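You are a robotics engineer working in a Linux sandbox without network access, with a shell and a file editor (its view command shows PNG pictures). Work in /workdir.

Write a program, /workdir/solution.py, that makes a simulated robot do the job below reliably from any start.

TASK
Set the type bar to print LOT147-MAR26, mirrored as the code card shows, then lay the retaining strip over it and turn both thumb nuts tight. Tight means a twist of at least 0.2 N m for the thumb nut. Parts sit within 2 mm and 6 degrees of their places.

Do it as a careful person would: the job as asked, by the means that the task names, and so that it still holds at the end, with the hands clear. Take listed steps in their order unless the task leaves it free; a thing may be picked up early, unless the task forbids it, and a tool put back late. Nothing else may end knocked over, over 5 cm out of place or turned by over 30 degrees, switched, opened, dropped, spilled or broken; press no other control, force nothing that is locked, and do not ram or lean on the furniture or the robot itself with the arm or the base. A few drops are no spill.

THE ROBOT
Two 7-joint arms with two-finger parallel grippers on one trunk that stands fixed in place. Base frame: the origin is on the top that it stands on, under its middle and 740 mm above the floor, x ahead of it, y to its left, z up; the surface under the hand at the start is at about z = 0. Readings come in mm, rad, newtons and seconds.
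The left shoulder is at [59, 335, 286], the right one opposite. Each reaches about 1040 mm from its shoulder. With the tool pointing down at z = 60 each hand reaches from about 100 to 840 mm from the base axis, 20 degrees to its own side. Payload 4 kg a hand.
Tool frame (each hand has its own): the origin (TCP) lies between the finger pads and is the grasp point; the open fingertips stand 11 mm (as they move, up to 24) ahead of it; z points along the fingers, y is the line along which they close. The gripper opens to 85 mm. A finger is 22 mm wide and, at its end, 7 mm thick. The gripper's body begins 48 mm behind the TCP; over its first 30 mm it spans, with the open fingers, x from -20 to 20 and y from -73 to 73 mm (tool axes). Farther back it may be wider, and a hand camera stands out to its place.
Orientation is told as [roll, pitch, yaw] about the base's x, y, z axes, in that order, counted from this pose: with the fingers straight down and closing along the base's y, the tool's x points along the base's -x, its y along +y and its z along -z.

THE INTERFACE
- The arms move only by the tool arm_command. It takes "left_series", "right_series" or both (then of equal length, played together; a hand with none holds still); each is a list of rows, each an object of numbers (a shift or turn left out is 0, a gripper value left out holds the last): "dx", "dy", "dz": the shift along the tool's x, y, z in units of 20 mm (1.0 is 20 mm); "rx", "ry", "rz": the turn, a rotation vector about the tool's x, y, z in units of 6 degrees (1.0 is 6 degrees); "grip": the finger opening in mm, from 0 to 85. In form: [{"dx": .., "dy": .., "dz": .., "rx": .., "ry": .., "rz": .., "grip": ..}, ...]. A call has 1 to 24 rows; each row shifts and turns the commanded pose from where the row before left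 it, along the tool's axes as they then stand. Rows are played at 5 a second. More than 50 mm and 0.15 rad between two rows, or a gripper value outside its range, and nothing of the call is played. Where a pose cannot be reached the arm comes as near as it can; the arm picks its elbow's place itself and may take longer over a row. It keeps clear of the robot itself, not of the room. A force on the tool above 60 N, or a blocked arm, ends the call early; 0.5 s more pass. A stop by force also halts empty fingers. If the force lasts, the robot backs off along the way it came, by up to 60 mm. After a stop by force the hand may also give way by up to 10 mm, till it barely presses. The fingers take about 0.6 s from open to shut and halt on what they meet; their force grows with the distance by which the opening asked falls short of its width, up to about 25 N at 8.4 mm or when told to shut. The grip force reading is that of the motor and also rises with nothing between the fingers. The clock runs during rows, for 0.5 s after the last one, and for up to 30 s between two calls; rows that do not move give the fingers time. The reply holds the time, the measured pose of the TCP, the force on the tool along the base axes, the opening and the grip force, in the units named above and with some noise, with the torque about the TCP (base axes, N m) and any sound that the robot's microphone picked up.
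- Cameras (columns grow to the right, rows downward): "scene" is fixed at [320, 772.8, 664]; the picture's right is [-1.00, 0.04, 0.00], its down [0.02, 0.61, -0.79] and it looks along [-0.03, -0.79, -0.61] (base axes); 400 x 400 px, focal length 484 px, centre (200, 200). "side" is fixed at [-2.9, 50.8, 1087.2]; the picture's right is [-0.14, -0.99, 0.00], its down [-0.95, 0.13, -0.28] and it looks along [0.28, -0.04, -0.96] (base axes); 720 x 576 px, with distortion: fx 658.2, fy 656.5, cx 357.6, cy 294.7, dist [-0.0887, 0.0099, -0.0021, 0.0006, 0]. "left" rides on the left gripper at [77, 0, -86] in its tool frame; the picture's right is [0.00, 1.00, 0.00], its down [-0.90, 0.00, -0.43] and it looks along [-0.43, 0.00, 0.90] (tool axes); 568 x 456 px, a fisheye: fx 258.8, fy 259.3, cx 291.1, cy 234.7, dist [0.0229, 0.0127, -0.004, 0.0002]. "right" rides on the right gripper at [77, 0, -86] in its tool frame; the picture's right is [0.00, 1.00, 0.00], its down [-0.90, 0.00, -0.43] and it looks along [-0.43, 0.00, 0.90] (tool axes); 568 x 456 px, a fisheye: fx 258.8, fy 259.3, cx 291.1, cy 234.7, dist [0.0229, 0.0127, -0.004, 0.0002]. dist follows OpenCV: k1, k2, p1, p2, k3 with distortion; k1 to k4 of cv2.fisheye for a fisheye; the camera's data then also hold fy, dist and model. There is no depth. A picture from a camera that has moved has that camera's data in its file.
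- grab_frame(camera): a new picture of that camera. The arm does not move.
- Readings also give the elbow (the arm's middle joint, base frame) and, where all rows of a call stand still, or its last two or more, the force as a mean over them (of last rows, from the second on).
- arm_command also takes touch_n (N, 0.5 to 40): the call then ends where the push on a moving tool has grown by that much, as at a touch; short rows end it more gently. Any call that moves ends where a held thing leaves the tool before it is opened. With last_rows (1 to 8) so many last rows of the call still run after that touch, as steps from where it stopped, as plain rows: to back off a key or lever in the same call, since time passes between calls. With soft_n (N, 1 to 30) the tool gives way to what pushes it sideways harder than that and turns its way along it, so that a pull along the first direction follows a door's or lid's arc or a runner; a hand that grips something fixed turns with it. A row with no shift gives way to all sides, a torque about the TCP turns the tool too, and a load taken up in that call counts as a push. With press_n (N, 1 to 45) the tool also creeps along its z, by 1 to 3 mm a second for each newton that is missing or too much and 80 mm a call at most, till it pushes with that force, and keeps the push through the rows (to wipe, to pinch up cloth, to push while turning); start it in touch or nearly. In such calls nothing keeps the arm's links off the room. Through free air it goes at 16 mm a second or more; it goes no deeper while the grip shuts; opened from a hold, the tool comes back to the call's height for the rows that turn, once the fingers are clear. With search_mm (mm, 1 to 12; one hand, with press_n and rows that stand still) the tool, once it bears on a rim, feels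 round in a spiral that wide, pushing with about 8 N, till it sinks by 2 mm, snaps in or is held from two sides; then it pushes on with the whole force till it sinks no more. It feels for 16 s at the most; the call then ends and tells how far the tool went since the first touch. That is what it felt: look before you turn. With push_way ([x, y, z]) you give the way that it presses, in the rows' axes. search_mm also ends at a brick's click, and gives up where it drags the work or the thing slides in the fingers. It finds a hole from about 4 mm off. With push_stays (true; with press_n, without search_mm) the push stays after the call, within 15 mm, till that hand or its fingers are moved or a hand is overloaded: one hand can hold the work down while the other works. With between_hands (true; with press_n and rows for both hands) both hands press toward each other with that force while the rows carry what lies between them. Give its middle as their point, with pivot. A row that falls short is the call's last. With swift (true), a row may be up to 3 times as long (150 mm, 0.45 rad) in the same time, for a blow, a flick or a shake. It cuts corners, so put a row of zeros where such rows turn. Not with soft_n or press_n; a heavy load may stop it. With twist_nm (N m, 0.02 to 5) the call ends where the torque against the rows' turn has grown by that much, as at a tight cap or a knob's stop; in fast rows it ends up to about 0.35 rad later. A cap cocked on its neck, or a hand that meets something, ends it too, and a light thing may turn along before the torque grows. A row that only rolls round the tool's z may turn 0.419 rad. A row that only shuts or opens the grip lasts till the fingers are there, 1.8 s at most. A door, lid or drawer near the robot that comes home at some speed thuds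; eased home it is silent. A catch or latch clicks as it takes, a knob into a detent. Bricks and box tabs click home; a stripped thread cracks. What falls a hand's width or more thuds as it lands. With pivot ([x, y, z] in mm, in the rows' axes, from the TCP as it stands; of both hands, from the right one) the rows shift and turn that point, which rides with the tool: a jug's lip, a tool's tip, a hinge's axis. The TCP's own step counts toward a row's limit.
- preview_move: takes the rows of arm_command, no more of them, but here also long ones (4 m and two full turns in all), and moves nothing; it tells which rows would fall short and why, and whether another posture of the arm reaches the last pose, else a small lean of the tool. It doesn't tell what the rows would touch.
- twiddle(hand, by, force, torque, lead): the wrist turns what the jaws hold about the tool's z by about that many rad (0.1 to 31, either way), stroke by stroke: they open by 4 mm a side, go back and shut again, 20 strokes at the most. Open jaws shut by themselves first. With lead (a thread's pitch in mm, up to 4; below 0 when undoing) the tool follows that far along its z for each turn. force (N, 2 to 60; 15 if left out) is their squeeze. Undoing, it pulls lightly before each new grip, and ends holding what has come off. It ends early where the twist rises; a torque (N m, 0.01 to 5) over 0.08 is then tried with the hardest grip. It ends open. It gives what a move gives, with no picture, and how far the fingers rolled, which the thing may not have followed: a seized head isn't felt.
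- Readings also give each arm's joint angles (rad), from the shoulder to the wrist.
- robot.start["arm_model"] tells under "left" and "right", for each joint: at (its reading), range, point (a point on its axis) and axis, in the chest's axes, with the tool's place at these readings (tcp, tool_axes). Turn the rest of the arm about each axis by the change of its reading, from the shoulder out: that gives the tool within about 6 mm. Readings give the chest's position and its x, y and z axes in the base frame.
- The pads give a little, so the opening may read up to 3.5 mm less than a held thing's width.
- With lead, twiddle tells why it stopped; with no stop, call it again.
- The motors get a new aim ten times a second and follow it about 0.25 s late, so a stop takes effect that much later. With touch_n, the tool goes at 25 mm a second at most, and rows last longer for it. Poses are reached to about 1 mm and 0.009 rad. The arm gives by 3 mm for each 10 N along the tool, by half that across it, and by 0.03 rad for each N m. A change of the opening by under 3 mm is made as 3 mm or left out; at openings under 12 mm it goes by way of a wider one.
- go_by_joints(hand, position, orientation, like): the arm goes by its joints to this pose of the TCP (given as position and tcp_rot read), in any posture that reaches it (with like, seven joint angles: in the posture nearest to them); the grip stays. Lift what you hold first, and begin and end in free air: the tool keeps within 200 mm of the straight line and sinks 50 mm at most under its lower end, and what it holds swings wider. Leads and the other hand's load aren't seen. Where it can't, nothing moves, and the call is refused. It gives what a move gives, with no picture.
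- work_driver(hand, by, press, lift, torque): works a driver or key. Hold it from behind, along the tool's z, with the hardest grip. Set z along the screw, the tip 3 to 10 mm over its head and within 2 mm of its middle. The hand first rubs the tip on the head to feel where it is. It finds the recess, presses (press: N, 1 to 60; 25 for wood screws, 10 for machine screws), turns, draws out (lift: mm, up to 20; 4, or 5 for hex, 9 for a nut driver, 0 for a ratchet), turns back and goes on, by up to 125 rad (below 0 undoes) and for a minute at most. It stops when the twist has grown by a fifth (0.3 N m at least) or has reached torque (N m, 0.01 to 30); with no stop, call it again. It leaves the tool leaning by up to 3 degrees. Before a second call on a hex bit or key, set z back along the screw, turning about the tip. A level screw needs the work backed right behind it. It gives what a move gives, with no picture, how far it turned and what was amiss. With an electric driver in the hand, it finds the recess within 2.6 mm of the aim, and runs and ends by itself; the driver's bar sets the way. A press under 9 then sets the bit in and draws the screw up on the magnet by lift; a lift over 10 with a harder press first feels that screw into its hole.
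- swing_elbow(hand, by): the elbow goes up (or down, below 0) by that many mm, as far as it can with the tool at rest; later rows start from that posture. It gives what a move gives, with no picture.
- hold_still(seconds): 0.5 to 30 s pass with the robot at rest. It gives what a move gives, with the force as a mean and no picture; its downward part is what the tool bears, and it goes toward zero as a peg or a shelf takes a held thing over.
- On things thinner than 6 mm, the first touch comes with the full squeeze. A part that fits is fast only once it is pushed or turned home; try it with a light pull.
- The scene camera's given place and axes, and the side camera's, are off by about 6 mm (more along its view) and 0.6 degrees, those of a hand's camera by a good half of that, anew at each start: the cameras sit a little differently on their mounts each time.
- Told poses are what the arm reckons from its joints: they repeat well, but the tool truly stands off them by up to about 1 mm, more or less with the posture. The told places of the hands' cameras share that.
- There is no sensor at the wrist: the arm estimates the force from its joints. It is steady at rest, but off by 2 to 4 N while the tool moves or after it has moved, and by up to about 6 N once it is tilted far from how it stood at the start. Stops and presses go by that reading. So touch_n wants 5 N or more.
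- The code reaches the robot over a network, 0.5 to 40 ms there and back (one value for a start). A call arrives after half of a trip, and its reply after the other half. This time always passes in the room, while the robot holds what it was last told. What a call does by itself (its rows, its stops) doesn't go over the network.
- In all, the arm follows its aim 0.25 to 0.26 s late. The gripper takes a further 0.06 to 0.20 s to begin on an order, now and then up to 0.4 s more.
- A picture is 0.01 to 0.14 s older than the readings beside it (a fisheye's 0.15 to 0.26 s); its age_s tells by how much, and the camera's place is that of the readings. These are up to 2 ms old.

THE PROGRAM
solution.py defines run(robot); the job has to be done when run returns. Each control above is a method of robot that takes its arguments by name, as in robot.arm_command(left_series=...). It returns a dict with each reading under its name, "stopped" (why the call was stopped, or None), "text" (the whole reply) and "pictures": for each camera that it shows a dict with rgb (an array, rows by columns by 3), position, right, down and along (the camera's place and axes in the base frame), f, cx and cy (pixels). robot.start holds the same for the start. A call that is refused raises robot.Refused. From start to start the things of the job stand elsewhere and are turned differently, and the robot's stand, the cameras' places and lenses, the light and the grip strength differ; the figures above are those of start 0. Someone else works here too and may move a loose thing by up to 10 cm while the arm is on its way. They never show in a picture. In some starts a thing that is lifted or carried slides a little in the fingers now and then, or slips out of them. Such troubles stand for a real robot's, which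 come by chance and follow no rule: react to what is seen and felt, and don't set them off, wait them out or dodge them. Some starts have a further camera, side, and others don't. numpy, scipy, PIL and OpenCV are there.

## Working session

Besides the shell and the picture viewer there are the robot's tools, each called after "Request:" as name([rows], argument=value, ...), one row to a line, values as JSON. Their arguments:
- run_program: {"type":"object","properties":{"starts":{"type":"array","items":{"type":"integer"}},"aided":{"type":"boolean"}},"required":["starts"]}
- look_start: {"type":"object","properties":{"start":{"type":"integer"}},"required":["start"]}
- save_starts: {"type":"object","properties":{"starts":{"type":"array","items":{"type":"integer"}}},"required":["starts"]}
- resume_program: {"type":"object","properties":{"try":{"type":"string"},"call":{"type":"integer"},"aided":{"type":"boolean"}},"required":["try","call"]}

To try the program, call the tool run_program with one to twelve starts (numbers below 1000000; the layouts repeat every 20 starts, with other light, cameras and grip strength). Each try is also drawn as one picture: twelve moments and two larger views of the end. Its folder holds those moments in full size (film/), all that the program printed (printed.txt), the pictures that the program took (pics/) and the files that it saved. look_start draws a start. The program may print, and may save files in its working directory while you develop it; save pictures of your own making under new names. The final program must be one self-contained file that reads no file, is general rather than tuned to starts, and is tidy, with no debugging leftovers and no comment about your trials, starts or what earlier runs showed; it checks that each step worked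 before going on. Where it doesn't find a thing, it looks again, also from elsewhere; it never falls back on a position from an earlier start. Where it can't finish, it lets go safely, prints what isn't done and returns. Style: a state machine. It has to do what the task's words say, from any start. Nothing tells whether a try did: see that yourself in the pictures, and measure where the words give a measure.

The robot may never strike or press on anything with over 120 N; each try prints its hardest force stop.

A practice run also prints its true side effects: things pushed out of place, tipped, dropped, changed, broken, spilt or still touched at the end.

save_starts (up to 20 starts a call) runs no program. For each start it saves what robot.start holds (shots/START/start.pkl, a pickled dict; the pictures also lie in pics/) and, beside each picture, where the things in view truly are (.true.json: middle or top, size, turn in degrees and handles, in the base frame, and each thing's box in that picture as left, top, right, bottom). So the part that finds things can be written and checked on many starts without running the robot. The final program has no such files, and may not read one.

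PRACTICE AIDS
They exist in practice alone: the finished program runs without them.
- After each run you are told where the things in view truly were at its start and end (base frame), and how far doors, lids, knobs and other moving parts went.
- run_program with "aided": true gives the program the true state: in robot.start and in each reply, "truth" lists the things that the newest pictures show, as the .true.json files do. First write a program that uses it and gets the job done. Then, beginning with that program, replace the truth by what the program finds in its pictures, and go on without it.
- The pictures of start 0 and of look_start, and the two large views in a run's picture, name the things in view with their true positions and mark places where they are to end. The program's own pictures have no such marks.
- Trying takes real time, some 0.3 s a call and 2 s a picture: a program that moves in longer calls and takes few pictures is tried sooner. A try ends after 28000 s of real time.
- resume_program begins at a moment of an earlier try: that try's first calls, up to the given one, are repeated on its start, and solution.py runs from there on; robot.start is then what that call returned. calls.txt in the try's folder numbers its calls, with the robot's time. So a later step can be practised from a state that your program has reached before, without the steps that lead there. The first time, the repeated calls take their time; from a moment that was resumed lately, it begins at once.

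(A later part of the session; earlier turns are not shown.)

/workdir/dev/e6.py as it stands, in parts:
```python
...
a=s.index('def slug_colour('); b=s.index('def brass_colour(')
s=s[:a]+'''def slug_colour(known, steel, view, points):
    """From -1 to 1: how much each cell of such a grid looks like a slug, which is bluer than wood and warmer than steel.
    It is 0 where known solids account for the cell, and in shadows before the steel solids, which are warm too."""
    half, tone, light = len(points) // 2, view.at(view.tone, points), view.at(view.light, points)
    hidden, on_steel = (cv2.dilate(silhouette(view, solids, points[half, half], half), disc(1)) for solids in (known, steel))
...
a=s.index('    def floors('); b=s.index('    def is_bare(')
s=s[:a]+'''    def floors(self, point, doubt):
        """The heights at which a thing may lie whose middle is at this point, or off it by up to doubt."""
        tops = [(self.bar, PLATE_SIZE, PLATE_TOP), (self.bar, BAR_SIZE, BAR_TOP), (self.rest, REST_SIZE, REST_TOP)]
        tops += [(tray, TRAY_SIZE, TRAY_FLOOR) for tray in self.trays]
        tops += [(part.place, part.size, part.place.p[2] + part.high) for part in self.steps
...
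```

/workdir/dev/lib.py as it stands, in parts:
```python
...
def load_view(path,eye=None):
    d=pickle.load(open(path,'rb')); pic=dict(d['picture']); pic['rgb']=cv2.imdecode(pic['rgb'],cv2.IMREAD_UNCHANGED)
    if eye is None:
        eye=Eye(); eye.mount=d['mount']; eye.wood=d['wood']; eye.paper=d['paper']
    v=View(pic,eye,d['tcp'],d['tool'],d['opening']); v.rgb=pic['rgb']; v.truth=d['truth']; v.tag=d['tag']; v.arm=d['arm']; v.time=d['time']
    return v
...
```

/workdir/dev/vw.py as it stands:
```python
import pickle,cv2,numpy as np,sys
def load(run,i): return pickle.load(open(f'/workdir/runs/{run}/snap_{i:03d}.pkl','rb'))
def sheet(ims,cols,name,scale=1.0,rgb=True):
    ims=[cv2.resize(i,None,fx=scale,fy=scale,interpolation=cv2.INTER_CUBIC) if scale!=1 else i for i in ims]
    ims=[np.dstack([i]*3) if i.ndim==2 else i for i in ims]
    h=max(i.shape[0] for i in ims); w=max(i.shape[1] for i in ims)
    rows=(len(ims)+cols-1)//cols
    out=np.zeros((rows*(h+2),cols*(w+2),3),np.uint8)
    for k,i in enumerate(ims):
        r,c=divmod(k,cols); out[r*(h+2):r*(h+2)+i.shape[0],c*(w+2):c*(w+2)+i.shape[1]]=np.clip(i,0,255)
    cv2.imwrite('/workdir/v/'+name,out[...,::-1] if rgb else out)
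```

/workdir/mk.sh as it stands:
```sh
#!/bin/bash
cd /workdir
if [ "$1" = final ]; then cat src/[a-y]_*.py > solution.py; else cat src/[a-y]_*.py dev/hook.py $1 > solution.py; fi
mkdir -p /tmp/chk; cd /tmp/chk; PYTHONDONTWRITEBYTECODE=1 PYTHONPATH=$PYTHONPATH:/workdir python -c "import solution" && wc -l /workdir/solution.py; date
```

```bash
cd /workdir; cat src/d_parts.py; ./mk.sh dev/exg.py
```

```text
# ---------------------------------------------------------------- parts

@dataclass(frozen=True, eq=False)
class Grasp:
    """How an arm holds a part: with the tool at pose, the part stands at place."""
    arm: Arm
    pose: Pose
    place: Place
    width: float

    def pose_for(self, place):
        """The pose of the tool that brings the part to this place."""
        turn = wrapped(place.yaw - self.place.yaw)
        return self.arm.wound(Pose(place.p + about_z(turn) @ (self.pose.p - self.place.p), self.pose.yaw + turn, self.pose.tilt))

    def place_at(self, tcp, axes):
        """Where the part is with the tool there."""
        turn = axes @ self.pose.axes.T
        return Place(tcp + turn @ (self.place.p - self.pose.p), self.place.yaw + math.degrees(math.atan2(turn[1, 0], turn[0, 0])))


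def triangulate(first, first_point, second, second_point):
    """The point on the second view's line of sight that lies nearest to the first view's."""
    slopes = [(point - view.place) / (point - view.place)[2] for view, point in ((first, first_point), (second, second_point))]
    parting, miss = slopes[1] - slopes[0], first.at_height(first_point, second_point[2]) - second_point
    return second_point + slopes[1] * (miss @ parting) / (parting @ parting)


def level(height, levels):
    """A measured height, or the known level that it stands for."""
    nearest = min(levels, key=lambda known: abs(known - height))
    return nearest if abs(nearest - height) < 2.5 else max(height, 0.0)


class Part:
    """A loose thing of the job. Its place is None as long as it is not known."""
    name = ""
    size, high = (0.0, 0.0), 0.0
    tip_height, finger_room = 0.0, 16.0
    look_height, seat_doubt, play = 100.0, 4.0, 1.3
    rim, seat, release_room, swing = 0.0, 0.0, 10.0, 0.0

    def __init__(self):
        self.place, self.done, self.troubles = None, False, 0

    def corners(self, place):
        rim = outline(self.size, (math.ceil(self.size[0] / 15), 2))[:, 0]
        return place.point(np.concatenate([rim, rim + self.high * UP]))

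    def grasp(self, arm, turn, tilt, width, at=(0.0, 0.0)):
        """The grasp at a point of the part, with the tool turned against it and tilted by these angles."""
        pose = Pose(np.zeros(3), self.place.yaw + turn, tilt)
        tip = self.tip_height + 11 * abs(math.sin(math.radians(tilt)))
        middle = self.place.point([*at, (tip + self.high) / 2])
        reach = tip_ahead(width) + (self.high - tip) / 2 / pose.axes[2, 2]
        tcp = middle - reach * pose.axes[:, 2]
        return Grasp(arm, arm.wound(replace(pose, p=tcp)), self.place, width)

    def grasps(self, arm):
        """The grasps from which the part can be put in its place."""
        return [self.grasp(arm, turn, 0.0, self.size[1]) for turn in (0.0, 180.0)]

    def other_grasps(self, arm):
        """The grasps that only serve to bring the part to a better spot."""
        return []

    def targets(self, grasp):
        """The places in which the part is right, as the arm that holds it reckons them."""
        raise NotImplementedError

    def sight(self, view, scene):
        """Finds the part anywhere in a view. Tells whether it did."""
        raise NotImplementedError

    def measure(self, first, second, floors):
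        """The exact place from the view in which it was sighted and a closer one, or None. It may be on one of floors."""
        raise NotImplementedError

    def find_near(self, view, place):
        """The exact place of the part where it is expected within a few millimetres, or None."""
        raise NotImplementedError

    def find_in_hand(self, view, place):
        """The same for the part in the fingers."""
        raise NotImplementedError

    def sits_at(self, view, place):
        seen = self.find_near(view, place)
        return seen is not None and apart(seen.p, place.p) < 1.8 and abs(wrapped(seen.yaw - place.yaw)) < 6


class Slug(Part):
    size, high = (SLUG_THICK, SLUG_FOOT), SLUG_HIGH
    tip_height = SLUG_LEDGE + 3.5
    rim, seat = BAR_TOP, POCKET_FLOOR

    def __init__(self, sign):
        super().__init__()
        self.sign, self.name = sign, f"slug {sign}"

    def grasps(self, arm):
        """The fingers stand a little aside, away from the slug in the pocket before."""
        return [self.grasp(arm, turn, 0.0, SLUG_HEAD, (-3.0, 0.0)) for turn in (0.0, 180.0)]

    def other_grasps(self, arm):
        return [self.grasp(arm, turn, tilt, SLUG_THICK if turn % 180 else SLUG_HEAD)
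                for turn in (0.0, 90.0, 180.0, 270.0) for tilt in (0.0, -15.0, 15.0, -30.0, 30.0)]

    def targets(self, grasp):
        return [grasp.arm.bar.shifted(pocket_x(CODE.index(self.sign)), 0.0, POCKET_FLOOR)]

    def stand_under(self, face, yaw):
        """The place of the slug with that face; a sign that reads alike both ways is taken as turned near yaw."""
        turn = yaw + wrapped(face.yaw - yaw, 180) if self.sign in SYMMETRIC else face.yaw
        return Place(face.p - GLYPH_Z * UP, turn)

    def sight(self, view, scene):
        return self in scene.read_slugs(view, self.place.p + GLYPH_Z * UP)

    def measure(self, first, second, floors):
        sighted, near = self.find_near(first, self.place), self.find_near(second, self.place, 7)
        if sighted is None or near is None:
            return None
        face = triangulate(first, sighted.p + GLYPH_Z * UP, second, near.p + GLYPH_Z * UP)
        height = level(face[2] - GLYPH_Z, floors)
        return Place(second.at_height(face, height + GLYPH_Z) - GLYPH_Z * UP, near.yaw)

    def find_near(self, view, place, reach=4):
        match, _, face = read_face(view, place.p + GLYPH_Z * UP, reach, [self.sign], place.yaw + np.arange(-10, 11, 10))[0]
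        return self.stand_under(face, place.yaw) if match > 0.76 else None

    def find_in_hand(self, view, place):
        """The fingers set the slug's turn and its place along their closing line."""
        seen = self.find_near(view, place)
        if seen is None or abs(wrapped(seen.yaw - place.yaw)) > 8:
            return None
        return Place(seen.p - (seen.p - view.tcp) @ view.tool[:, 1] * view.tool[:, 1], place.yaw)


class Strip(Part):
    name = "retaining strip"
    size, high = STRIP_SIZE, STRIP_THICK
    tip_height = 2.0
    look_height, play = 220.0, 5.0
    rim, seat, release_room = POCKET_FLOOR + SLUG_HIGH, BAR_TOP, 14.0
    rail_y, rail_width = (STRIP_SIZE[1] + WINDOW_SIZE[1]) / 4, 12.0

    def grasps(self, arm):
        return super().grasps(arm) if self.place.is_flat else []

    def other_grasps(self, arm):
        """Across the whole strip, or across one of its rails with a finger in the middle of the window."""
        aside = (self.rail_width + self.finger_room) / 2 + 4.0
        holds = ((0.0, self.size[1]), (-aside, self.rail_width), (aside, self.rail_width))
        return [self.grasp(arm, turn, 0.0, width, (x, y))
                for x in (0.0, -30.0, 30.0) for y, width in holds for turn in (0.0, 180.0)]

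    def targets(self, grasp):
        bar = grasp.arm.bar
        return [Place(bar.p + BAR_TOP * UP, bar.yaw + turn) for turn in (0.0, 180.0)]

    def sight(self, view, scene):
        rough = find_strip([view], grid(240, 300, 2.5) + self.place.p + STRIP_THICK * UP)
        if rough is None:
            return False
        self.place, _, share = fit_strip([view], rough, (6, 6, 8, 2, 8, 3), 20, np.arange(0.0, 61.0, 6.0))
        return share > 0.5

    def measure(self, first, second, floors):
        """A strip that leans is given the height of its lower edge."""
        found, (roll, pitch), share = fit_strip([first, second], self.place, (3, 3, 4, 2, 8, 3), 4)
        is_flat = abs(roll) < 8 and abs(pitch) < 2
        lean = 0.0 if is_flat else math.sin(math.radians(roll))
        x, y, z = found.point([0.0, -lean * STRIP_THICK / 2, -abs(lean) * STRIP_SIZE[1] / 2])
        return Place(np.array([x, y, level(z, floors)]), found.yaw, is_flat) if share > 0.5 else None

    def find_near(self, view, place):
        frame = place.point(along(outline((2 * STUD_X - 20, 2 * self.rail_y), (8, 1))) + STRIP_THICK * UP)
        found, _, share = fit_strip([view], place, (3, 3, 0.1, 2, 0.1, 0.1), 8)
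        return found if share > 0.4 and np.sum(view.sees(frame) & (view.at(view.tone, frame) < 1.6)) < 0.1 * view.sees(frame).sum() else None

    def sits_at(self, view, place):
        seen = self.find_near(view, place)
        return seen is not None and np.all(np.abs(place.local(seen.p)[:2]) < (3.0, 1.8)) and abs(wrapped(seen.yaw - place.yaw)) < 2

    def find_in_hand(self, view, place):
        found, slopes, share = fit_strip([view], place, (3, 3, 1, 2, 0.5, 2), 5)
        if share > 0.5 and abs(slopes[1]) > 2:
            raise Trouble("the retaining strip hangs askew in the fingers")
        return Place(np.r_[found.p[:2], place.p[2]], found.yaw) if share > 0.5 else None


class Nut(Part):
    size, high = (NUT_WIDE, NUT_WIDE), NUT_HIGH
    tip_height, finger_room, seat_doubt, play = 2.5, 18.0, 1.4, 2.5
    rim, seat, release_room, swing = STUD_TOP, STUD_TOP - 2.0, 7.0, 70.0

    def __init__(self, end):
        super().__init__()
        self.end, self.name = end, "right thumb nut" if end > 0 else "left thumb nut"

    def grasps(self, arm):
        return [self.grasp(arm, turn, 0.0, NUT_WIDE) for turn in np.arange(0.0, 360.0, 30.0)]

    def other_grasps(self, arm):
        return [self.grasp(arm, turn, tilt, NUT_WIDE) for turn in np.arange(0.0, 360.0, 45.0) for tilt in (0.0, -15.0, 15.0, -30.0, 30.0)]

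    def targets(self, grasp):
        bar = grasp.arm.bar
        first_stroke = bar.yaw + self.swing / 2 + grasp.place.yaw - grasp.pose.yaw
        return [Place(bar.point([self.end * STUD_X, 0.0, self.seat]), first_stroke + turn) for turn in (0.0, 180.0)]

    def sight(self, view, scene):
        top = self.place.p + NUT_HIGH * UP
        found = find_nuts([view], top, 120, 120, scene.is_table)
        found = [point for score, point in found if score > max(0.45, 0.65 * found[0][0])]
        if found:
            self.place = Place(min(found, key=lambda point: apart(point, top)) - NUT_HIGH * UP, scene.bar.yaw)
        return bool(found)

    def measure(self, first, second, floors):
        sighted, near = self.find_near(first, self.place), self.find_near(second, self.place, 4.0)
        if sighted is None or near is None:
            return None
        top = triangulate(first, sighted.p + NUT_HIGH * UP, second, near.p + NUT_HIGH * UP)
        height = level(top[2] - NUT_HIGH, floors)
        return Place(first.at_height(sighted.p + NUT_HIGH * UP, height + NUT_HIGH) - NUT_HIGH * UP, near.yaw)

    def find_near(self, view, place, reach=3.0):
        top, darkness = find_bore(view, place.p + NUT_HIGH * UP, reach)
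        return Place(top - NUT_HIGH * UP, place.yaw) if darkness > 0.2 else None

    def find_in_hand(self, view, place):
        return self.find_near(view, place, 5.0)

    def is_upside_down(self, views):
        return np.mean([unevenness(view, self.place.p + NUT_HIGH * UP) for view in views]) > 0.038

    def sits_at(self, view, place):
        """Whether brass hides the blue strip all round the stud."""
        ring = np.concatenate([Place(place.p, turn).point([[6.0, 0.0, 9.0], [9.0, 0.0, 9.0]]) for turn in range(0, 360, 15)])
        return np.mean(view.at(view.tone, ring) < 0.6) > 0.85


@dataclass(frozen=True, eq=False)
class Posture:
    """A way to lie. The part's convex solids are spun about its axis and leaned over by the first of leans; the
    further leans lead back to upright, each with the fingers on that width and that far clear of the table."""
    kind: str
    upright: tuple
    spin: float
    leans: tuple
    width: float = 0.0
    clear: float = 0.0

    @property
    def leaned(self):
        return np.array(self.upright) @ (about_y(self.leans[0]) @ about_z(self.spin)).T

    @property
    def origin(self):
        """Where the upright part's own origin lies, from the middle of the underside."""
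        low, high = self.leaned.min(axis=(0, 1)), self.leaned.max(axis=(0, 1))
        return -np.r_[(low + high)[:2] / 2, low[2]]

    @property
    def solids(self):
        return self.leaned + self.origin


SLUG_SOLIDS = (block((SLUG_THICK, SLUG_FOOT), 0.0, SLUG_LEDGE), block((SLUG_THICK, SLUG_HEAD), SLUG_LEDGE, SLUG_HIGH))
EDGE_LEAN = 90 + math.degrees(math.atan2((SLUG_FOOT - SLUG_HEAD) / 2, SLUG_HIGH - SLUG_LEDGE))
SLUG_POSTURES = [Posture("slug", SLUG_SOLIDS, 0.0, (0.0,)),
                 Posture("slug", SLUG_SOLIDS, 0.0, (90.0, 0.0), SLUG_HEAD, SLUG_LEDGE + 1.5),
                 Posture("slug", SLUG_SOLIDS, 90.0, (EDGE_LEAN, 0.0), SLUG_THICK, 8.0),
                 Posture("slug", SLUG_SOLIDS, 90.0, (180.0, EDGE_LEAN, 0.0), SLUG_THICK, 8.0)]
NUT_SOLIDS = (drum(NUT_COLLAR[0], 0.0, NUT_COLLAR[1]), drum(NUT_WIDE, NUT_COLLAR[1], NUT_HIGH))
NUT_UPSIDE_DOWN, NUT_ON_EDGE, NUT_UPRIGHT = [Posture("thumb nut", NUT_SOLIDS, 0.0, leans, NUT_WIDE, 1.5)
                                             for leans in ((180.0, 90.0, 0.0), (90.0, 0.0), (0.0,))]


class Fallen(Part):
    """A slug or nut that has to be brought to a free spot and stood up there."""
    finger_room = 13.0

    def __init__(self, posture, place):
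        super().__init__()
        self.posture, self.place, self.name = posture, place, f"fallen {posture.kind}"
        self.high = np.ptp(posture.solids[..., 2])
        self.tip_height = float(np.interp(self.high, (12.0, 14.0, 26.0, 34.0), (2.5, 7.5, 11.0, 15.5)))
        self.size = np.ptp(posture.solids[posture.solids[..., 2] > self.tip_height], axis=0)[:2]

    @classmethod
    def find(cls, views, colour, postures, point, floors):
        """The part of that colour which the views show near a point, in one of the postures and on a floor, or None."""
        shapes = [posture.solids for posture in postures]
        fits = [fit_silhouette(views, colour, shapes, np.r_[point[:2], floor], range(0, 360, 15), 24) for floor in floors(point, 20.0)]
        _, _, rough = max(fits, key=lambda fit: fit[0] - 0.3 * (fit[2].p[2] not in floors(fit[2].p, 3.0)))
        match, index, place = fit_silhouette(views, colour, shapes, rough.p, range(0, 360, 5), 8)
        return cls(postures[index], place) if match > (0.3 if place.p[2] < BAR_TOP else 0.15) else None

    @property
    def is_upright(self):
        return len(self.posture.leans) == 1

    def grasps(self, arm):
        return []

    def other_grasps(self, arm):
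        turns = np.arange(0.0, 360.0, 45.0 if self.posture in (NUT_UPSIDE_DOWN, NUT_UPRIGHT) else 90.0)
        return [self.grasp(arm, turn, tilt, self.size[0 if turn % 180 else 1]) for turn in turns for tilt in (0.0, -15.0, 15.0)]

    def turning(self, arm, first_tilt):
        """The grasp for turning the part over, the part in its next posture and the same hold on that."""
        def tcp_height(tilt, clear):
            return clear + tip_ahead(now.width) * math.cos(math.radians(tilt)) + 11 * abs(math.sin(math.radians(tilt)))

        def hold(tcp, tilt):
            return Grasp(arm, arm.wound(Pose(self.place.point(tcp), self.place.yaw, tilt)), self.place, now.width)

        now, then = self.posture, replace(self.posture, leans=self.posture.leans[1:])
        turn = then.leans[0] - now.leans[0]
        tcp, rotation = tcp_height(first_tilt, 1.5) * UP, about_y(turn)
        missing = tcp_height(first_tilt + turn, now.clear) - (rotation @ (tcp - now.origin) + then.origin)[2]
        tcp[0] = missing / rotation[2, 0]
        return hold(tcp, first_tilt), Fallen(then, self.place), hold(rotation @ (tcp - now.origin) + then.origin, first_tilt + turn)
2162 /workdir/solution.py
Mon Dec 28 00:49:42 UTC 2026
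```

Request:
run_program(starts=[80,83], aided=true)

```text
start 80: the program ran to its end; ended at 918 s after 476 calls; force stops 0; side effects: none; picture: runs/034_start80/film.png
truly, at the start (base frame, mm): letter l slug middle [297.0, -284.0, 21.0], turned -86.0 degrees; letter o slug middle [239.0, -285.0, 21.0], turned -93.0 degrees; letter t slug middle [299.0, 251.0, 21.0], turned 84.0 degrees; figure one slug middle [351.0, 200.0, 21.0], turned -96.0 degrees; figure four slug middle [240.0, -373.0, 21.0], turned -91.0 degrees; figure seven slug middle [305.0, 295.0, 21.0], turned -101.0 degrees; dash slug middle [368.0, 331.0, 21.0], turned -92.0 degrees; letter m slug middle [356.0, 244.0, 21.0], turned -101.0 degrees; letter a slug middle [310.0, 339.0, 21.0], turned -94.0 degrees; letter r slug middle [296.0, -240.0, 21.0], turned 96.0 degrees; figure two slug middle [238.0, -241.0, 21.0], turned 94.0 degrees; figure six slug middle [362.0, 288.0, 21.0], turned -94.0 degrees; retaining strip middle [395.0, 0.0, 16.0], turned -90.0 degrees; thumb nut middle [304.0, 24.0, 6.0], turned 51.0 degrees; thumb nut middle [473.0, -123.0, 6.0], turned -83.0 degrees; code card middle [605.0, 205.0, 133.0], turned -80.0 degrees
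truly, at the end (base frame, mm): letter l slug middle [215.0, -94.0, 39.0], turned -90.0 degrees; letter o slug middle [215.0, -77.0, 39.0], turned 90.0 degrees; letter t slug middle [215.0, -60.0, 39.0], turned -90.0 degrees; figure one slug middle [351.0, 200.0, 21.0], turned -96.0 degrees; figure four slug middle [240.0, -373.0, 21.0], turned -91.0 degrees; figure seven slug middle [305.0, 295.0, 21.0], turned -101.0 degrees; dash slug middle [368.0, 331.0, 21.0], turned -92.0 degrees; letter m slug middle [356.0, 244.0, 21.0], turned -101.0 degrees; letter a slug middle [310.0, 339.0, 21.0], turned -94.0 degrees; letter r slug middle [296.0, -240.0, 21.0], turned 96.0 degrees; figure two slug middle [238.0, -241.0, 21.0], turned 94.0 degrees; figure six slug middle [362.0, 288.0, 21.0], turned -94.0 degrees; retaining strip middle [215.0, 1.0, 38.0], turned -90.0 degrees; thumb nut middle [217.0, 60.0, 44.0], turned 80.0 degrees; thumb nut middle [215.0, -124.0, 54.0], turned -103.0 degrees; figure five slug middle [297.0, -328.0, 21.0], turned -93.0 degrees
dropped on purpose
the slug O is not in its place
a slug has fallen
dropped on purpose
the retaining strip is not in its place
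dropped on purpose
the retaining strip is not in its place
dropped on purpose
the right thumb nut is not in its place
the right thumb nut has fallen
dropped on purpose
the left thumb nut is not in its place
the left thumb nut has fallen
the fingers did not close on the fallen thumb nut
the left thumb nut is no longer where it was
the left thumb nut is no longer where it was
the left thumb nut is no longer where it was
Not done: the left thumb nut is not in place

start 83: the program ran to its end; ended at 766 s after 381 calls; force stops 0; side effects: none; picture: runs/034_start83/film.png
truly, at the start (base frame, mm): letter l slug middle [287.0, -282.0, 21.0], turned -69.0 degrees; letter o slug middle [232.0, -300.0, 21.0], turned -76.0 degrees; letter t slug middle [345.0, 187.0, 21.0], turned 115.0 degrees; figure one slug middle [416.0, 171.0, 21.0], turned -65.0 degrees; figure four slug middle [259.0, -384.0, 21.0], turned -74.0 degrees; figure seven slug middle [327.0, 228.0, 21.0], turned -70.0 degrees; dash slug middle [363.0, 291.0, 21.0], turned -61.0 degrees; letter m slug middle [398.0, 211.0, 21.0], turned -70.0 degrees; letter a slug middle [310.0, 268.0, 21.0], turned -63.0 degrees; letter r slug middle [273.0, -240.0, 21.0], turned 113.0 degrees; figure two slug middle [218.0, -258.0, 21.0], turned 111.0 degrees; figure six slug middle [381.0, 251.0, 21.0], turned -63.0 degrees; retaining strip middle [395.0, -50.0, 16.0], turned -90.0 degrees; thumb nut middle [150.0, 48.0, 6.0], turned 151.0 degrees; thumb nut middle [293.0, -76.0, 6.0], turned -159.0 degrees; type leaflet middle [560.0, -271.0, 133.0], turned -92.0 degrees
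truly, at the end (base frame, mm): letter l slug middle [215.0, -144.0, 39.0], turned -90.0 degrees; letter o slug middle [215.0, -126.0, 39.0], turned -90.0 degrees; letter t slug middle [215.0, -110.0, 39.0], turned -90.0 degrees; figure one slug middle [416.0, 171.0, 21.0], turned -65.0 degrees; figure four slug middle [259.0, -384.0, 21.0], turned -74.0 degrees; figure seven slug middle [327.0, 228.0, 21.0], turned -70.0 degrees; dash slug middle [363.0, 291.0, 21.0], turned -61.0 degrees; letter m slug middle [398.0, 211.0, 21.0], turned -70.0 degrees; letter a slug middle [310.0, 268.0, 21.0], turned -63.0 degrees; letter r slug middle [273.0, -240.0, 21.0], turned 113.0 degrees; figure two slug middle [218.0, -258.0, 21.0], turned 111.0 degrees; figure six slug middle [381.0, 251.0, 21.0], turned -63.0 degrees; retaining strip middle [240.0, -53.0, 41.0], turned -102.0 degrees; thumb nut middle [150.0, 48.0, 6.0], turned 151.0 degrees; thumb nut middle [293.0, -76.0, 6.0], turned -159.0 degrees; figure five slug middle [301.0, -323.0, 21.0], turned -76.0 degrees
dropped on purpose
the slug O is not in its place
a slug has fallen
dropped on purpose
the retaining strip is not in its place
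the retaining strip is no longer where it was
the retaining strip is no longer where it was
the retaining strip is no longer where it was
the retaining strip is no longer where it was
the retaining strip is no longer where it was
the retaining strip is no longer where it was
the retaining strip is no longer where it was
the retaining strip is no longer where it was
the retaining strip is no longer where it was
the retaining strip is no longer where it was
the retaining strip is no longer where it was
the retaining strip is no longer where it was
Not done: the retaining strip is not in place, the right thumb nut is not in place, the left thumb nut is not in place
```

```bash
cd /workdir/runs; cut -c1-260 034_start80/log.txt | tail -60; echo ------; cut -c1-260 034_start83/log.txt | tail -50
```

```text
      in hand exp [312.4, -30.1, 0.0]@-89.8 moved [0.0, 0.0, 0.0] 0.0 true [([307.0, 24.0, 6.0], 52.0, 0), ([314.0, -31.0, 6.0], 132.0, 2)]
333 v109 t636 c1 l pick_up:right thumb nut [312.6, -30.4, 26.6]@150.0 final True w 26.0
      in hand exp [214.4, -123.6, 65.7]@-114.9 moved [0.0, 0.0, 0.0] 0.0 true [([307.0, 24.0, 6.0], 52.0, 0), ([215.0, -124.0, 72.0], 107.0, 2)]
338 v110 t638 c0 l carry:right thumb nut 
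      call 342 arm_command l [214.2, -123.5, 74.8] F [0.5, -1.2, 0.2] w 26.0 stopped in row 5 (left hand): TOUCH  
340 v111 t642 c0 l put_in:right thumb nut 
      unevenness 0.011
      unevenness 0.010
346 v111 t658 c1 l find_part:left thumb nut [306.6, 24.0, 0.0]@-90.0 true [([307.0, 24.0, 6.0], 52.0, 0), ([215.0, -124.0, 54.0], -103.0, 0)]
      in hand exp [306.9, 24.1, 0.0]@-90.1 moved [-0.45, -0.03, 0.0] 0.0 true [([307.0, 24.0, 6.0], 52.0, 0), ([215.0, -124.0, 54.0], -103.0, 0)]
350 v113 t665 c1 l pick_up:left thumb nut [306.6, 24.0, 26.6]@120.0 final True w 26.0
   DROP at [223.4, 62.9, 66.0]@-89.3
   lies [([218.0, 60.0, 44.0], 62.0, 50), ([215.0, -124.0, 54.0], -103.0, 0)]
358 v115 t672 c0 l recover:left thumb nut 
      sits False target [214.5, 123.9, 48.0]@-85.0 seen None
      sits False target [214.5, 123.9, 48.0]@-85.0 seen None
361 v115 t675 c0 l check_seat:left thumb nut [306.6, 24.0, 0.0]@-90.0 true [([218.0, 60.0, 44.0], 62.0, 50), ([215.0, -124.0, 54.0], -103.0, 0)]
      swing {'hand': 'left', 'by': 100.0} [141.1, 338.9, 698.9] [390.3, 520.6, 329.3] time: 684.6|left_position: [390.3, 520.6, 329.3]|left_tcp_rot: [0.001, 0.0, 3.138]|left_ft_force: [-0.6, -2.1, -1.1]|left_ft_torque: [0.55, 0.06, -0.25]|left_gripper_width: 8
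      call 371 swing_elbow l [390.3, 520.6, 329.3] F [-0.6, -2.1, -1.1] w 85.2  {'left hand out of reach, approached as far as the arm can': 'row 1'} 
365 v117 t691 c8 r survey:left thumb nut bar [215.1, 0.4, 0.0]@-90.0 strip [215.1, 0.4, 34.0]@-90.0 nuts ['[214.5, -123.1, 48.0]@-115.0', 'None'] specks 12
375 v121 t691 c0 r calibrate:left thumb nut [('left', [4.02, 0.58, 2.83, -0.56, 0.25, -0.03], '[214.54, 0.36, 0.0]@-90.00'), ('right', [1.18, -0.12, -3.57, 0.06, -0.01, -0.01], '[215.07, 0.36, 0.0]@-89.99')]
375 v121 t716 c1 r search_bar:left thumb nut LOT specks 12 lumps []
      silhouette 0.33 1 [217.1, 60.4, 12.0]@0.0
      silhouette 0.49 0 [217.1, 60.4, 34.0]@60.0
      silhouette 0.32 0 [216.1, 60.4, 42.0]@0.0
      silhouette 0.33 0 [216.1, 60.4, 42.0]@85.0
383 v124 t729 c3 l examine_nut:left thumb nut (0.0,) [216.1, 60.4, 42.0]@85.0 [243.1, 183.4, 110.0]@90.0 q [0.585, 0.213, -0.091, 2.44, 0.037, 0.49, 0.862] true [('thumb nut', [218.0, 60.0, 44.0], 62.0, 50)]
   !! Trouble('the fingers did not close on the fallen thumb nut')
390 v127 t736 c0 l pick_up:fallen thumb nut 
393 v127 t739 c0 l recover:fallen thumb nut 
395 v127 t754 c7 r survey:fallen thumb nut bar [215.1, 0.4, 0.0]@-90.0 strip [215.1, 0.4, 34.0]@-90.0 nuts ['[214.5, -123.1, 48.0]@-115.0', 'None'] specks 12
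404 v131 t754 c0 r calibrate:fallen thumb nut [('left', [4.02, 0.58, 2.83, -0.56, 0.25, -0.03], '[214.54, 0.36, 0.0]@-90.00'), ('right', [1.18, -0.12, -3.57, 0.06, -0.01, -0.01], '[215.07, 0.36, 0.0]@-89.99')]
404 v131 t779 c1 r search_bar:left thumb nut LOT specks 12 lumps []
      silhouette 0.36 1 [217.1, 60.4, 34.0]@180.0
      silhouette 0.10 1 [217.1, 60.4, 42.0]@165.0
      silhouette 0.11 1 [217.1, 60.4, 42.0]@170.0
   !! Trouble('the left thumb nut is no longer where it was')
412 v134 t792 c3 l examine_nut:left thumb nut 
419 v137 t796 c0 l recover:left thumb nut 
421 v137 t811 c9 r survey:left thumb nut bar [215.1, 0.4, 0.0]@-90.0 strip [215.1, 0.4, 34.0]@-90.0 nuts ['[214.5, -123.1, 48.0]@-115.0', 'None'] specks 12
430 v141 t811 c0 r calibrate:left thumb nut [('left', [4.02, 0.58, 2.83, -0.56, 0.25, -0.03], '[214.54, 0.36, 0.0]@-90.00'), ('right', [1.18, -0.12, -3.57, 0.06, -0.01, -0.01], '[215.07, 0.36, 0.0]@-89.99')]
430 v141 t836 c1 r search_bar:left thumb nut LOT specks 12 lumps []
      silhouette 0.32 1 [216.1, 60.4, 34.0]@180.0
      silhouette 0.06 1 [218.1, 59.4, 42.0]@180.0
      silhouette 0.07 1 [217.1, 60.4, 42.0]@170.0
   !! Trouble('the left thumb nut is no longer where it was')
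438 v144 t850 c2 l examine_nut:left thumb nut 
445 v147 t854 c0 l recover:left thumb nut 
447 v147 t868 c9 r survey:left thumb nut bar [215.1, 0.4, 0.0]@-90.0 strip [215.1, 0.4, 34.0]@-90.0 nuts ['[214.5, -123.1, 48.0]@-115.0', 'None'] specks 12
456 v151 t868 c0 r calibrate:left thumb nut [('left', [4.02, 0.58, 2.83, -0.56, 0.25, -0.03], '[214.54, 0.36, 0.0]@-90.00'), ('right', [1.18, -0.12, -3.57, 0.06, -0.01, -0.01], '[215.07, 0.36, 0.0]@-89.99')]
456 v151 t895 c1 r search_bar:left thumb nut LOT specks 12 lumps []
      silhouette 0.33 1 [216.1, 60.4, 34.0]@180.0
      silhouette 0.08 1 [217.1, 59.4, 42.0]@180.0
      silhouette 0.09 1 [217.1, 60.4, 42.0]@170.0
   !! Trouble('the left thumb nut is no longer where it was')
464 v154 t908 c3 l examine_nut:left thumb nut 
471 v157 t913 c0 l recover:left thumb nut 
475 v157 t918 c0 l finish:left thumb nut 
471 v157 t918 c0 l finish:left thumb nut 
elbows right min y ('r', 117.0, -378.0, 700.2, 390.4, -520.1, 329.8) left max y ('l', 122.1, 367.1, 700.0, 388.9, 520.4, 330.4)
------
275 v86 t513 c0 l calibrate:retaining strip [('left', [-1.7, 0.68, 3.76, -0.11, 0.2, 0.24], '[215.2, -49.72, 0.0]@-90.05'), ('right', [1.81, -1.95, 0.02, -0.03, 0.52, -0.36], '[214.23, -49.87, 0.0]@-89.91')]
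      strip [241.4, -48.6, 61.1]@-99.8 [ 0.8 -0.7] 0.43
   !! Trouble('the retaining strip is no longer where it was')
275 v86 t530 c1 r find_part:retaining strip [241.4, -48.6, 61.1]@-99.8 true [([240.0, -53.0, 41.0], -102.0, 47)]
278 v87 t532 c0 r recover:retaining strip 
280 v87 t547 c8 l survey:retaining strip bar [214.2, -49.9, 0.0]@-89.9 strip [228.2, -63.3, 12.0]@-104.0 nuts ['[292.0, -75.0, 0.0]@-89.9', '[149.5, 48.0, 0.0]@-89.9'] specks 12
289 v91 t547 c0 l calibrate:retaining strip [('left', [-1.7, 0.68, 3.76, -0.11, 0.2, 0.24], '[215.2, -49.72, 0.0]@-90.05'), ('right', [1.81, -1.95, 0.02, -0.03, 0.52, -0.36], '[214.23, -49.87, 0.0]@-89.91')]
      strip [237.0, -57.4, 31.9]@-102.2 [ 6.4 -5.4] 0.48
   !! Trouble('the retaining strip is no longer where it was')
289 v91 t562 c1 r find_part:retaining strip [237.0, -57.4, 31.9]@-102.2 true [([240.0, -53.0, 41.0], -102.0, 47)]
292 v92 t565 c0 r recover:retaining strip 
294 v92 t579 c8 l survey:retaining strip bar [214.2, -49.9, 0.0]@-89.9 strip [227.2, -62.2, 12.0]@-105.2 nuts ['[292.0, -75.0, 0.0]@-89.9', '[148.0, 48.0, 0.0]@-89.9'] specks 12
303 v96 t579 c0 l calibrate:retaining strip [('left', [-1.7, 0.68, 3.76, -0.11, 0.2, 0.24], '[215.2, -49.72, 0.0]@-90.05'), ('right', [1.81, -1.95, 0.02, -0.03, 0.52, -0.36], '[214.23, -49.87, 0.0]@-89.91')]
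      strip [231.7, -55.7, 36.9]@-100.4 [-1.9 -2.1] 0.34
   !! Trouble('the retaining strip is no longer where it was')
303 v96 t594 c1 r find_part:retaining strip [231.7, -55.7, 36.9]@-100.4 true [([240.0, -53.0, 41.0], -102.0, 47)]
306 v97 t597 c0 r recover:retaining strip 
308 v97 t612 c6 l survey:retaining strip bar [214.2, -49.9, 0.0]@-89.9 strip [230.9, -58.2, 12.0]@-103.7 nuts ['[292.0, -76.5, 0.0]@-89.9', '[149.5, 48.0, 0.0]@-89.9'] specks 12
317 v101 t612 c0 l calibrate:retaining strip [('left', [-1.7, 0.68, 3.76, -0.11, 0.2, 0.24], '[215.2, -49.72, 0.0]@-90.05'), ('right', [1.81, -1.95, 0.02, -0.03, 0.52, -0.36], '[214.23, -49.87, 0.0]@-89.91')]
      strip [235.0, -71.5, -5.2]@-99.8 [-18.1   1.7] 0.43
   !! Trouble('the retaining strip is no longer where it was')
317 v101 t626 c0 r find_part:retaining strip [235.0, -71.5, -5.2]@-99.8 true [([240.0, -53.0, 41.0], -102.0, 47)]
320 v102 t629 c0 r recover:retaining strip 
322 v102 t644 c8 l survey:retaining strip bar [214.2, -49.9, 0.0]@-89.9 strip [228.8, -63.5, 12.0]@-104.0 nuts ['[292.0, -75.0, 0.0]@-89.9', '[149.5, 48.0, 0.0]@-89.9'] specks 12
331 v106 t644 c0 l calibrate:retaining strip [('left', [-1.7, 0.68, 3.76, -0.11, 0.2, 0.24], '[215.2, -49.72, 0.0]@-90.05'), ('right', [1.81, -1.95, 0.02, -0.03, 0.52, -0.36], '[214.23, -49.87, 0.0]@-89.91')]
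      strip [230.1, -89.9, -1.6]@-100.7 [0.9 0.7] 0.34
   !! Trouble('the retaining strip is no longer where it was')
331 v106 t660 c1 r find_part:retaining strip [230.1, -89.9, -1.6]@-100.7 true [([240.0, -53.0, 41.0], -102.0, 47)]
334 v107 t662 c0 r recover:retaining strip 
336 v107 t677 c8 l survey:retaining strip bar [214.2, -49.9, 0.0]@-89.9 strip [227.3, -61.3, 12.0]@-105.3 nuts ['[292.0, -75.0, 0.0]@-89.9', '[149.5, 48.0, 0.0]@-89.9'] specks 12
345 v111 t677 c0 l calibrate:retaining strip [('left', [-1.7, 0.68, 3.76, -0.11, 0.2, 0.24], '[215.2, -49.72, 0.0]@-90.05'), ('right', [1.81, -1.95, 0.02, -0.03, 0.52, -0.36], '[214.23, -49.87, 0.0]@-89.91')]
      strip [242.3, -50.8, 55.9]@-99.3 [3.6 1.3] 0.35
   !! Trouble('the retaining strip is no longer where it was')
345 v111 t693 c1 r find_part:retaining strip [242.3, -50.8, 55.9]@-99.3 true [([240.0, -53.0, 41.0], -102.0, 47)]
348 v112 t696 c0 r recover:retaining strip 
350 v112 t711 c8 l survey:retaining strip bar [214.2, -49.9, 0.0]@-89.9 strip [230.6, -58.2, 12.0]@-103.7 nuts ['[292.0, -75.0, 0.0]@-89.9', '[149.5, 48.0, 0.0]@-89.9'] specks 12
359 v116 t711 c0 l calibrate:retaining strip [('left', [-1.7, 0.68, 3.76, -0.11, 0.2, 0.24], '[215.2, -49.72, 0.0]@-90.05'), ('right', [1.81, -1.95, 0.02, -0.03, 0.52, -0.36], '[214.23, -49.87, 0.0]@-89.91')]
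      strip [237.2, -57.8, 31.9]@-102.3 [ 5.9 -5. ] 0.43
   !! Trouble('the retaining strip is no longer where it was')
359 v116 t725 c1 r find_part:retaining strip [237.2, -57.8, 31.9]@-102.3 true [([240.0, -53.0, 41.0], -102.0, 47)]
362 v117 t728 c0 r recover:retaining strip 
364 v117 t742 c6 l survey:retaining strip bar [214.2, -49.9, 0.0]@-89.9 strip [228.2, -63.3, 12.0]@-104.0 nuts ['[292.0, -75.0, 0.0]@-89.9', '[149.5, 48.0, 0.0]@-89.9'] specks 12
373 v121 t742 c0 l calibrate:retaining strip [('left', [-1.7, 0.68, 3.76, -0.11, 0.2, 0.24], '[215.2, -49.72, 0.0]@-90.05'), ('right', [1.81, -1.95, 0.02, -0.03, 0.52, -0.36], '[214.23, -49.87, 0.0]@-89.91')]
      strip [231.6, -47.5, 56.0]@-100.5 [ 6.5 -1.9] 0.43
   !! Trouble('the retaining strip is no longer where it was')
373 v121 t756 c1 r find_part:retaining strip [231.6, -47.5, 56.0]@-100.5 true [([240.0, -53.0, 41.0], -102.0, 47)]
376 v122 t758 c0 r recover:retaining strip 
380 v122 t766 c0 r finish:retaining strip 
376 v122 t766 c0 r finish:retaining strip 
elbows right min y ('r', 103.9, -403.0, 698.1, 390.0, -519.9, 329.1) left max y ('l', 125.0, 366.1, 699.9, 389.9, 521.3, 331.5)
```

```bash
cd /workdir; cat src/e_scene.py; cat dev/lib.py
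```

```text
# ---------------------------------------------------------------- scene

TABLE_MIDDLE, TABLE_HALF, CELL = np.array([370.0, 0.0, 0.0]), (330.0, 580.0), 2.5
MAST_COLUMNS, ARM_RADIUS, HAND_RADIUS = [((10.0, 0.0), 60.0, 150.0), ((-10.0, 0.0), 45.0, np.inf)], 55.0, 80.0
LOOSE_TOP = TRAY_FLOOR + SLUG_HIGH


class Scene:
    """Where the things stand, as far as the cameras have told, and how much room they leave."""

    def __init__(self, arms):
        self.arms = arms
        self.slugs = {sign: Slug(sign) for sign in FONT}
        self.strip, self.nuts = Strip(), [Nut(1), Nut(-1)]
        self.steps = [self.slugs[sign] for sign in CODE] + [self.strip] + self.nuts
        self.bar, self.rest, self.trays = None, None, []
        self.specks, self.lumps, self.failed_grasps, self.is_bar_searched = [], [], [], False
        self.card_y = self.card_x = np.zeros(1)

    def survey(self, views):
        """Takes the places of everything that is not yet put in from views of the whole table."""
        table = grid(*TABLE_HALF, CELL) + TABLE_MIDDLE
        if all(arm.bar is None for arm in self.arms):
            self.bar = self.find_bar(views, table + 18 * UP)
        if self.bar is None:
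            raise Trouble("the type bar is not in sight")
        if not self.strip.done:
            strip = find_strip(views, table + (REST_TOP + STRIP_THICK) * UP)
            self.strip.place = strip and Place(strip.p + REST_TOP * UP, strip.yaw)
            self.rest = self.rest or self.strip.place
        self.find_cards(views, table)
        self.find_specks(views, table + 28 * UP)
        self.find_trays(views)
        self.find_waiting_nuts(views)
        self.is_bar_searched = False

    @staticmethod
    def find_bar(views, table):
        """The bar is a grey patch of its size with the table's wood all round it."""
        tone, seen = mosaic(views, table, "tone")
        grey = morph(seen & (tone > 0.55) & (tone < 1.7), cv2.MORPH_CLOSE, 1)
        for blob in blobs(morph(grey, cv2.MORPH_OPEN, 7), 1500):
            place, size = long_box(table[blob])
            is_wood = (seen & (tone < 0.45))[np.abs(box_gap(table, place, size) - 20) < 8]
            if abs(size[0] - PLATE_SIZE[0]) < 40 and abs(size[1] - PLATE_SIZE[1]) < 25 and is_wood.mean() > 0.75:
                return place
        return None

    def find_cards(self, views, table):
        """Finds the line at the table's far side where the standing cards begin. Other things may stand beside them."""
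        tone, seen = mosaic(views, table, "tone")
        pale = seen & (tone > 0.55) & (table[..., 0] > self.bar.p[0] + 100)
        if self.strip.place is not None:
            pale &= box_gap(table, self.strip.place, STRIP_SIZE) > 10
        large = morph(morph(pale, cv2.MORPH_CLOSE, 3), cv2.MORPH_OPEN, 8)
        front = np.where(large, table[..., 0], table[-1, 0, 0] - 60).min(axis=0)
        for beside in (slice(None, np.argmax(large.any(axis=0)) + 30), slice(-np.argmax(large.any(axis=0)[::-1]) - 30, None)):
            front[beside] = front[beside].min()
        self.card_y = table[0, :, 1]
        self.card_x = ndimage.grey_erosion(front, structure=-0.3 * CELL * np.abs(np.arange(-12, 13)))

    def find_specks(self, views, table):
        """Notes the small pale things on the table, which have to be read from close by."""
        tone, seen = mosaic(views, table, "tone")
        ground = cv2.medianBlur(np.clip(50 * tone + 128, 0, 255).astype(np.uint8), 25) / 50 - 128 / 50
        pale = (tone > np.maximum(ground + 0.45, 0.2)) & (tone < 1.7) & self.is_table(table) & morph(seen, cv2.MORPH_ERODE, 8)
        specks = [table[blob].mean(axis=0) for blob in blobs(morph(pale, cv2.MORPH_OPEN, 1), 14) if blob.sum() < 500]
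        self.specks, self.lumps = [speck for speck in specks if self.card_gap(speck * [1, 1, 0]) > 20], []
        for slug in self.slugs.values():
            slug.place = slug.place if slug.done else None

    def find_trays(self, views):
        """Fits a tray round each group of specks, and forgets the specks that are far from trays and bar."""
        if not self.trays and len(self.specks) > 1:
            specks, labels = np.array(self.specks), fclusterdata(self.specks, 68, "distance")
            self.trays = [long_box(specks[labels == label])[0] for label in set(labels) if np.sum(labels == label) > 3]
        for index, tray in enumerate(self.trays):
            view = min(views, key=lambda view: apart(view.place, tray.p))
            self.trays[index] = best_place(view, -np.minimum(view.tone, 0.1), TRAY_EDGES, tray, 20, (0.0,), np.arange(-9.0, 9.1, 1.5))
        if self.trays:
            self.specks = [speck for speck in self.specks if self.tray_gap(speck) < 120 or box_gap(speck, self.bar, PLATE_SIZE) < 220]

    def find_waiting_nuts(self, views):
        """Takes the clear rings for nuts, and where those are too few, other patches of brass."""
        waiting, middle = [nut for nut in self.nuts if not nut.done], TABLE_MIDDLE + NUT_HIGH * UP
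        rings = find_nuts(views, middle, *TABLE_HALF, self.is_table)
        found = [point for score, point in rings if score > 0.4 and is_brass(views, point)]
        if len(found) < len(waiting):
            points = grid(*TABLE_HALF, 1.5) + middle
            brass = np.any([brass_colour(view, points) > 0.6 for view in views], axis=0)
            patches = [points[blob].mean(axis=0) for blob in blobs(morph(brass & self.is_table(points), cv2.MORPH_OPEN, 2), 40)]
            found += [patch for patch in patches if all(apart(patch, other) > 20 for other in found)]
        found = sorted(found[:len(waiting)], key=lambda point: point[1])
        for nut in reversed(waiting):
            nut.place = Place(found.pop() - NUT_HIGH * UP, self.bar.yaw) if found else None

    def tray_gap(self, point):
        return min((box_gap(point, tray, TRAY_SIZE) for tray in self.trays), default=math.inf)

    def read_slugs(self, view, centre):
        """Notes the places of the slugs that stand round a point at the height of their faces, and gives them."""
        read = []
        for _, sign, face in find_faces(view, centre, 120, self.is_table):
            slug = self.slugs[sign]
            if not slug.done and slug not in read:
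                slug.place = slug.stand_under(face, self.bar.yaw)
                self.specks = [speck for speck in self.specks if apart(speck, face.p) > 18]
                self.lumps = [lump for lump in self.lumps if apart(lump, face.p) > 18]
                read.append(slug)
        return read

    def lump_colour(self, view, points):
        """Marks what looks like a slug and is none of those that have been read."""
        known = [solid for slug in self.slugs.values() if slug.place is not None for solid in slug.place.point(SLUG_SOLIDS)]
        return slug_colour(known, self.bar.point([block(PLATE_SIZE, 0.0, PLATE_TOP), block(BAR_SIZE, 0.0, BAR_TOP)]), view, points)

    def find_lumps(self, view, centre):
        """Notes what looks like a slug round a point and has shown no sign."""
        points = grid(120, 120, 1.0) + np.r_[centre[:2], 20.0]
        pale = (self.lump_colour(view, points) > 0.7) & self.is_table(points)
        for blob in blobs(morph(pale, cv2.MORPH_OPEN, 4), 150):
            lump = points[blob].mean(axis=0)
            is_new = all(apart(lump, other) > 20 for other in self.specks + self.lumps)
            if is_new and blob.sum() < 2000 and self.card_gap(view.at_height(lump, 0.0)) > 20:
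                self.lumps.append(lump)

    def patches_on_bar(self, views, colour):
        """The middles of the patches of that colour on the bar and beside it, the clearest first, without known nuts."""
        found, points = [], grid(200, 200, 1.0) + self.bar.p + 45 * UP
        for view in views:
            is_near = (box_gap(points, self.bar, PLATE_SIZE) < 20) & (np.linalg.norm((points - view.place)[..., :2], axis=-1) < 110)
            score = cv2.GaussianBlur(np.maximum(colour(view, points), 0), (0, 0), 5) * is_near
            found += [(score[cell], points[cell]) for cell in peaks(score, 0.45, 25)]
        known, patches = [nut.place.p for nut in self.nuts if nut.place is not None], []
        for _, point in sorted(found, key=lambda pair: -pair[0]):
            if all(apart(point, other) > 22 for other in known + patches):
                patches.append(point)
        return patches

    def robot_gap(self, points):
        columns = MAST_COLUMNS + [(arm.shoulder[:2], ARM_RADIUS, np.inf) for arm in self.arms]
        return np.min([np.maximum(np.linalg.norm(points[..., :2] - middle, axis=-1) - radius, points[..., 2] - top)
                       for middle, radius, top in columns], axis=0)

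    def card_gap(self, points):
        face = np.interp(points[..., 1], self.card_y, self.card_x) + CARD_LEAN * np.minimum(points[..., 2], CARD_HIGH)
        return np.maximum(face - points[..., 0], points[..., 2] - CARD_HIGH)

    def is_table(self, points):
        """Which points lie over the table or a tray."""
        level_points = points * [1, 1, 0]
        free = (self.card_gap(level_points) > 4) & (self.robot_gap(points) > 15) & (box_gap(points, self.bar, PLATE_SIZE) > 6)
        if self.strip.place is not None and not self.strip.done:
            free &= box_gap(points, self.strip.place, STRIP_SIZE) > 6
        return free

    def tall_gap(self, points, arm):
        """The distance of points from the cards and from the rest of the robot, with its other hand parked."""
        other = next(other for other in self.arms if other is not arm).parking.p
        hand = np.maximum(np.linalg.norm(points[..., :2] - other[:2], axis=-1) - HAND_RADIUS, other[2] - 25 - points[..., 2])
        return np.minimum(np.minimum(self.card_gap(points), self.robot_gap(points)), hand).min()

    def travel_gap(self, points, arm):
        """The distance of points from everything, wherever the loose things may be."""
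        bar = np.maximum(box_gap(points, self.bar, PLATE_SIZE), points[..., 2] - POCKET_FLOOR - SLUG_HIGH) if self.bar else np.inf
        return min(self.tall_gap(points, arm), np.min(bar), points[..., 2].min() - LOOSE_TOP)

    def low_gap(self, points, part):
        """The distance of points from the low things on the table other than this part."""
        others = [other for other in [*self.slugs.values(), self.strip, *self.nuts] if other.place is not None and other is not part]
        blocks = [(other.place, other.size, other.place.p[2] + other.high) for other in others]
        blocks += [(Place(speck), (26.0, 26.0), LOOSE_TOP) for speck in self.specks + self.lumps]
        blocks += [(self.bar, PLATE_SIZE, PLATE_TOP), (self.bar, BAR_SIZE, BAR_TOP)]
        blocks += [(self.bar.shifted(end * STUD_X), (12.0, 12.0), STUD_TOP) for end in (-1, 1)]
        blocks += [(self.rest, REST_SIZE, REST_TOP)] if self.rest else []
        rims = [(np.abs(box_gap(points, tray, TRAY_SIZE) + TRAY_RIM / 2) - TRAY_RIM / 2 - 1, TRAY_TOP) for tray in self.trays]
        gaps = rims + [(box_gap(points, place, size), top) for place, size, top in blocks]
        return min(np.maximum(gap, points[..., 2] - top).min() for gap, top in gaps)

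    def floors(self, point, doubt, part=None):
        """The heights at which a part may lie whose middle is at this point, or off it by up to doubt."""
        tops = [(self.bar, PLATE_SIZE, PLATE_TOP), (self.bar, BAR_SIZE, BAR_TOP), (self.rest, REST_SIZE, REST_TOP)]
        tops += [(tray, TRAY_SIZE, TRAY_FLOOR) for tray in self.trays]
        tops += [(other.place, other.size, other.place.p[2] + other.high) for other in self.steps
                 if other.place is not None and other is not part and (other.done or other is self.strip)]
        gaps = [(box_gap(point, place, size), top) for place, size, top in tops if place is not None] + [(-math.inf, 0.0)]
        lowest = max(top for gap, top in gaps if gap < -doubt)
        return sorted({top for gap, top in gaps if gap < doubt and top >= lowest})

    def is_bare(self, point, part):
        """Whether the table round a point leaves room for the part and a hand."""
        return self.card_gap(point) > 60 and self.low_gap(point, part) > 38 and self.tray_gap(point) > 0

    def failures_near(self, pose):
        return sum(apart(other.p, pose.p) < 12 and abs(wrapped(other.yaw - pose.yaw, 180)) < 20 for other in self.failed_grasps)


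def hull_points(poses, opening, load=None):
    """The outside of the hand, and of a load given in the tool frame, at each of the poses."""
    hull = hand_hull(round(opening))
    hull = hull if load is None else np.concatenate([hull, load])
    return np.concatenate([pose.p + hull @ pose.axes.T for pose in poses])
import sys,pickle,glob,json,numpy as np,cv2,types,os
sys.path.insert(0,'/workdir/dev')
from vw import sheet,load
def build():
    src=''.join(open(f).read() for f in sorted(glob.glob('/workdir/src/[a-y]_*.py')))
    open('/workdir/dev/sol.py','w').write(src)
build()
import sol
from sol import *
def tool_of(rpy): return Rotation.from_euler('xyz',rpy).as_matrix()@TOOL_DOWN
def start_views(i):
    s=pickle.load(open(f'/workdir/shots/{i}/start.pkl','rb'))
    V=[View(s['pictures'][h],Eye(),np.array(s[h+'_position']),tool_of(s[h+'_tcp_rot']),85) for h in('left','right')]
    T={}
    for f in glob.glob(f'/workdir/shots/{i}/pics/*.true.json'):
        for t in json.load(open(f))['things']: T[t['name']+str(t['centre'])*('nut' in t['name'])]=t
    return s,V,T
NAMES=dict(zip('letter l,letter o,letter t,figure one,figure four,figure seven,dash,letter m,letter a,letter r,figure two,figure six,figure three,figure five,letter f'.split(','),'LOT147-MAR2635F'))
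def load_view(path,eye=None):
    d=pickle.load(open(path,'rb')); pic=dict(d['picture']); pic['rgb']=cv2.imdecode(pic['rgb'],cv2.IMREAD_UNCHANGED)
    if eye is None:
        eye=Eye(); eye.mount=d['mount']; eye.wood=d['wood']; eye.paper=d['paper']
    v=View(pic,eye,d['tcp'],d['tool'],d['opening']); v.rgb=pic['rgb']; v.truth=d['truth']; v.tag=d['tag']; v.arm=d['arm']; v.time=d['time']
    return v
def run_views(run,shared=True):
    eyes={'left':Eye(),'right':Eye()}; out=[]
    for f in sorted(glob.glob(f'/workdir/runs/{run}/view_*.pkl')):
        arm=pickle.load(open(f,'rb'))['arm']
        out.append(load_view(f,eyes[arm] if shared else None))
    return out
def truth_of(views):
    T={}
    for v in views:
        for t in v.truth or []: T[t['name']+str([round(c/20) for c in t['centre']])*('nut' in t['name'])]=t
    return T
```

```bash
cd /workdir/dev; cat > t64.py <<'E'
from lib import *
from PIL import Image
ims=[load_view(p).rgb for p in ['/workdir/runs/034_start80/view_124.pkl','/workdir/runs/034_start80/view_126.pkl','/workdir/runs/034_start83/view_086.pkl','/workdir/runs/034_start83/view_091.pkl']]
Image.fromarray(np.vstack([np.hstack(ims[:2]),np.hstack(ims[2:])])).save('/workdir/v/a.png')
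E
python t64.py; cd ..; ./mk.sh
```

```text
2110 /workdir/solution.py
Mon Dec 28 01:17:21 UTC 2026
```

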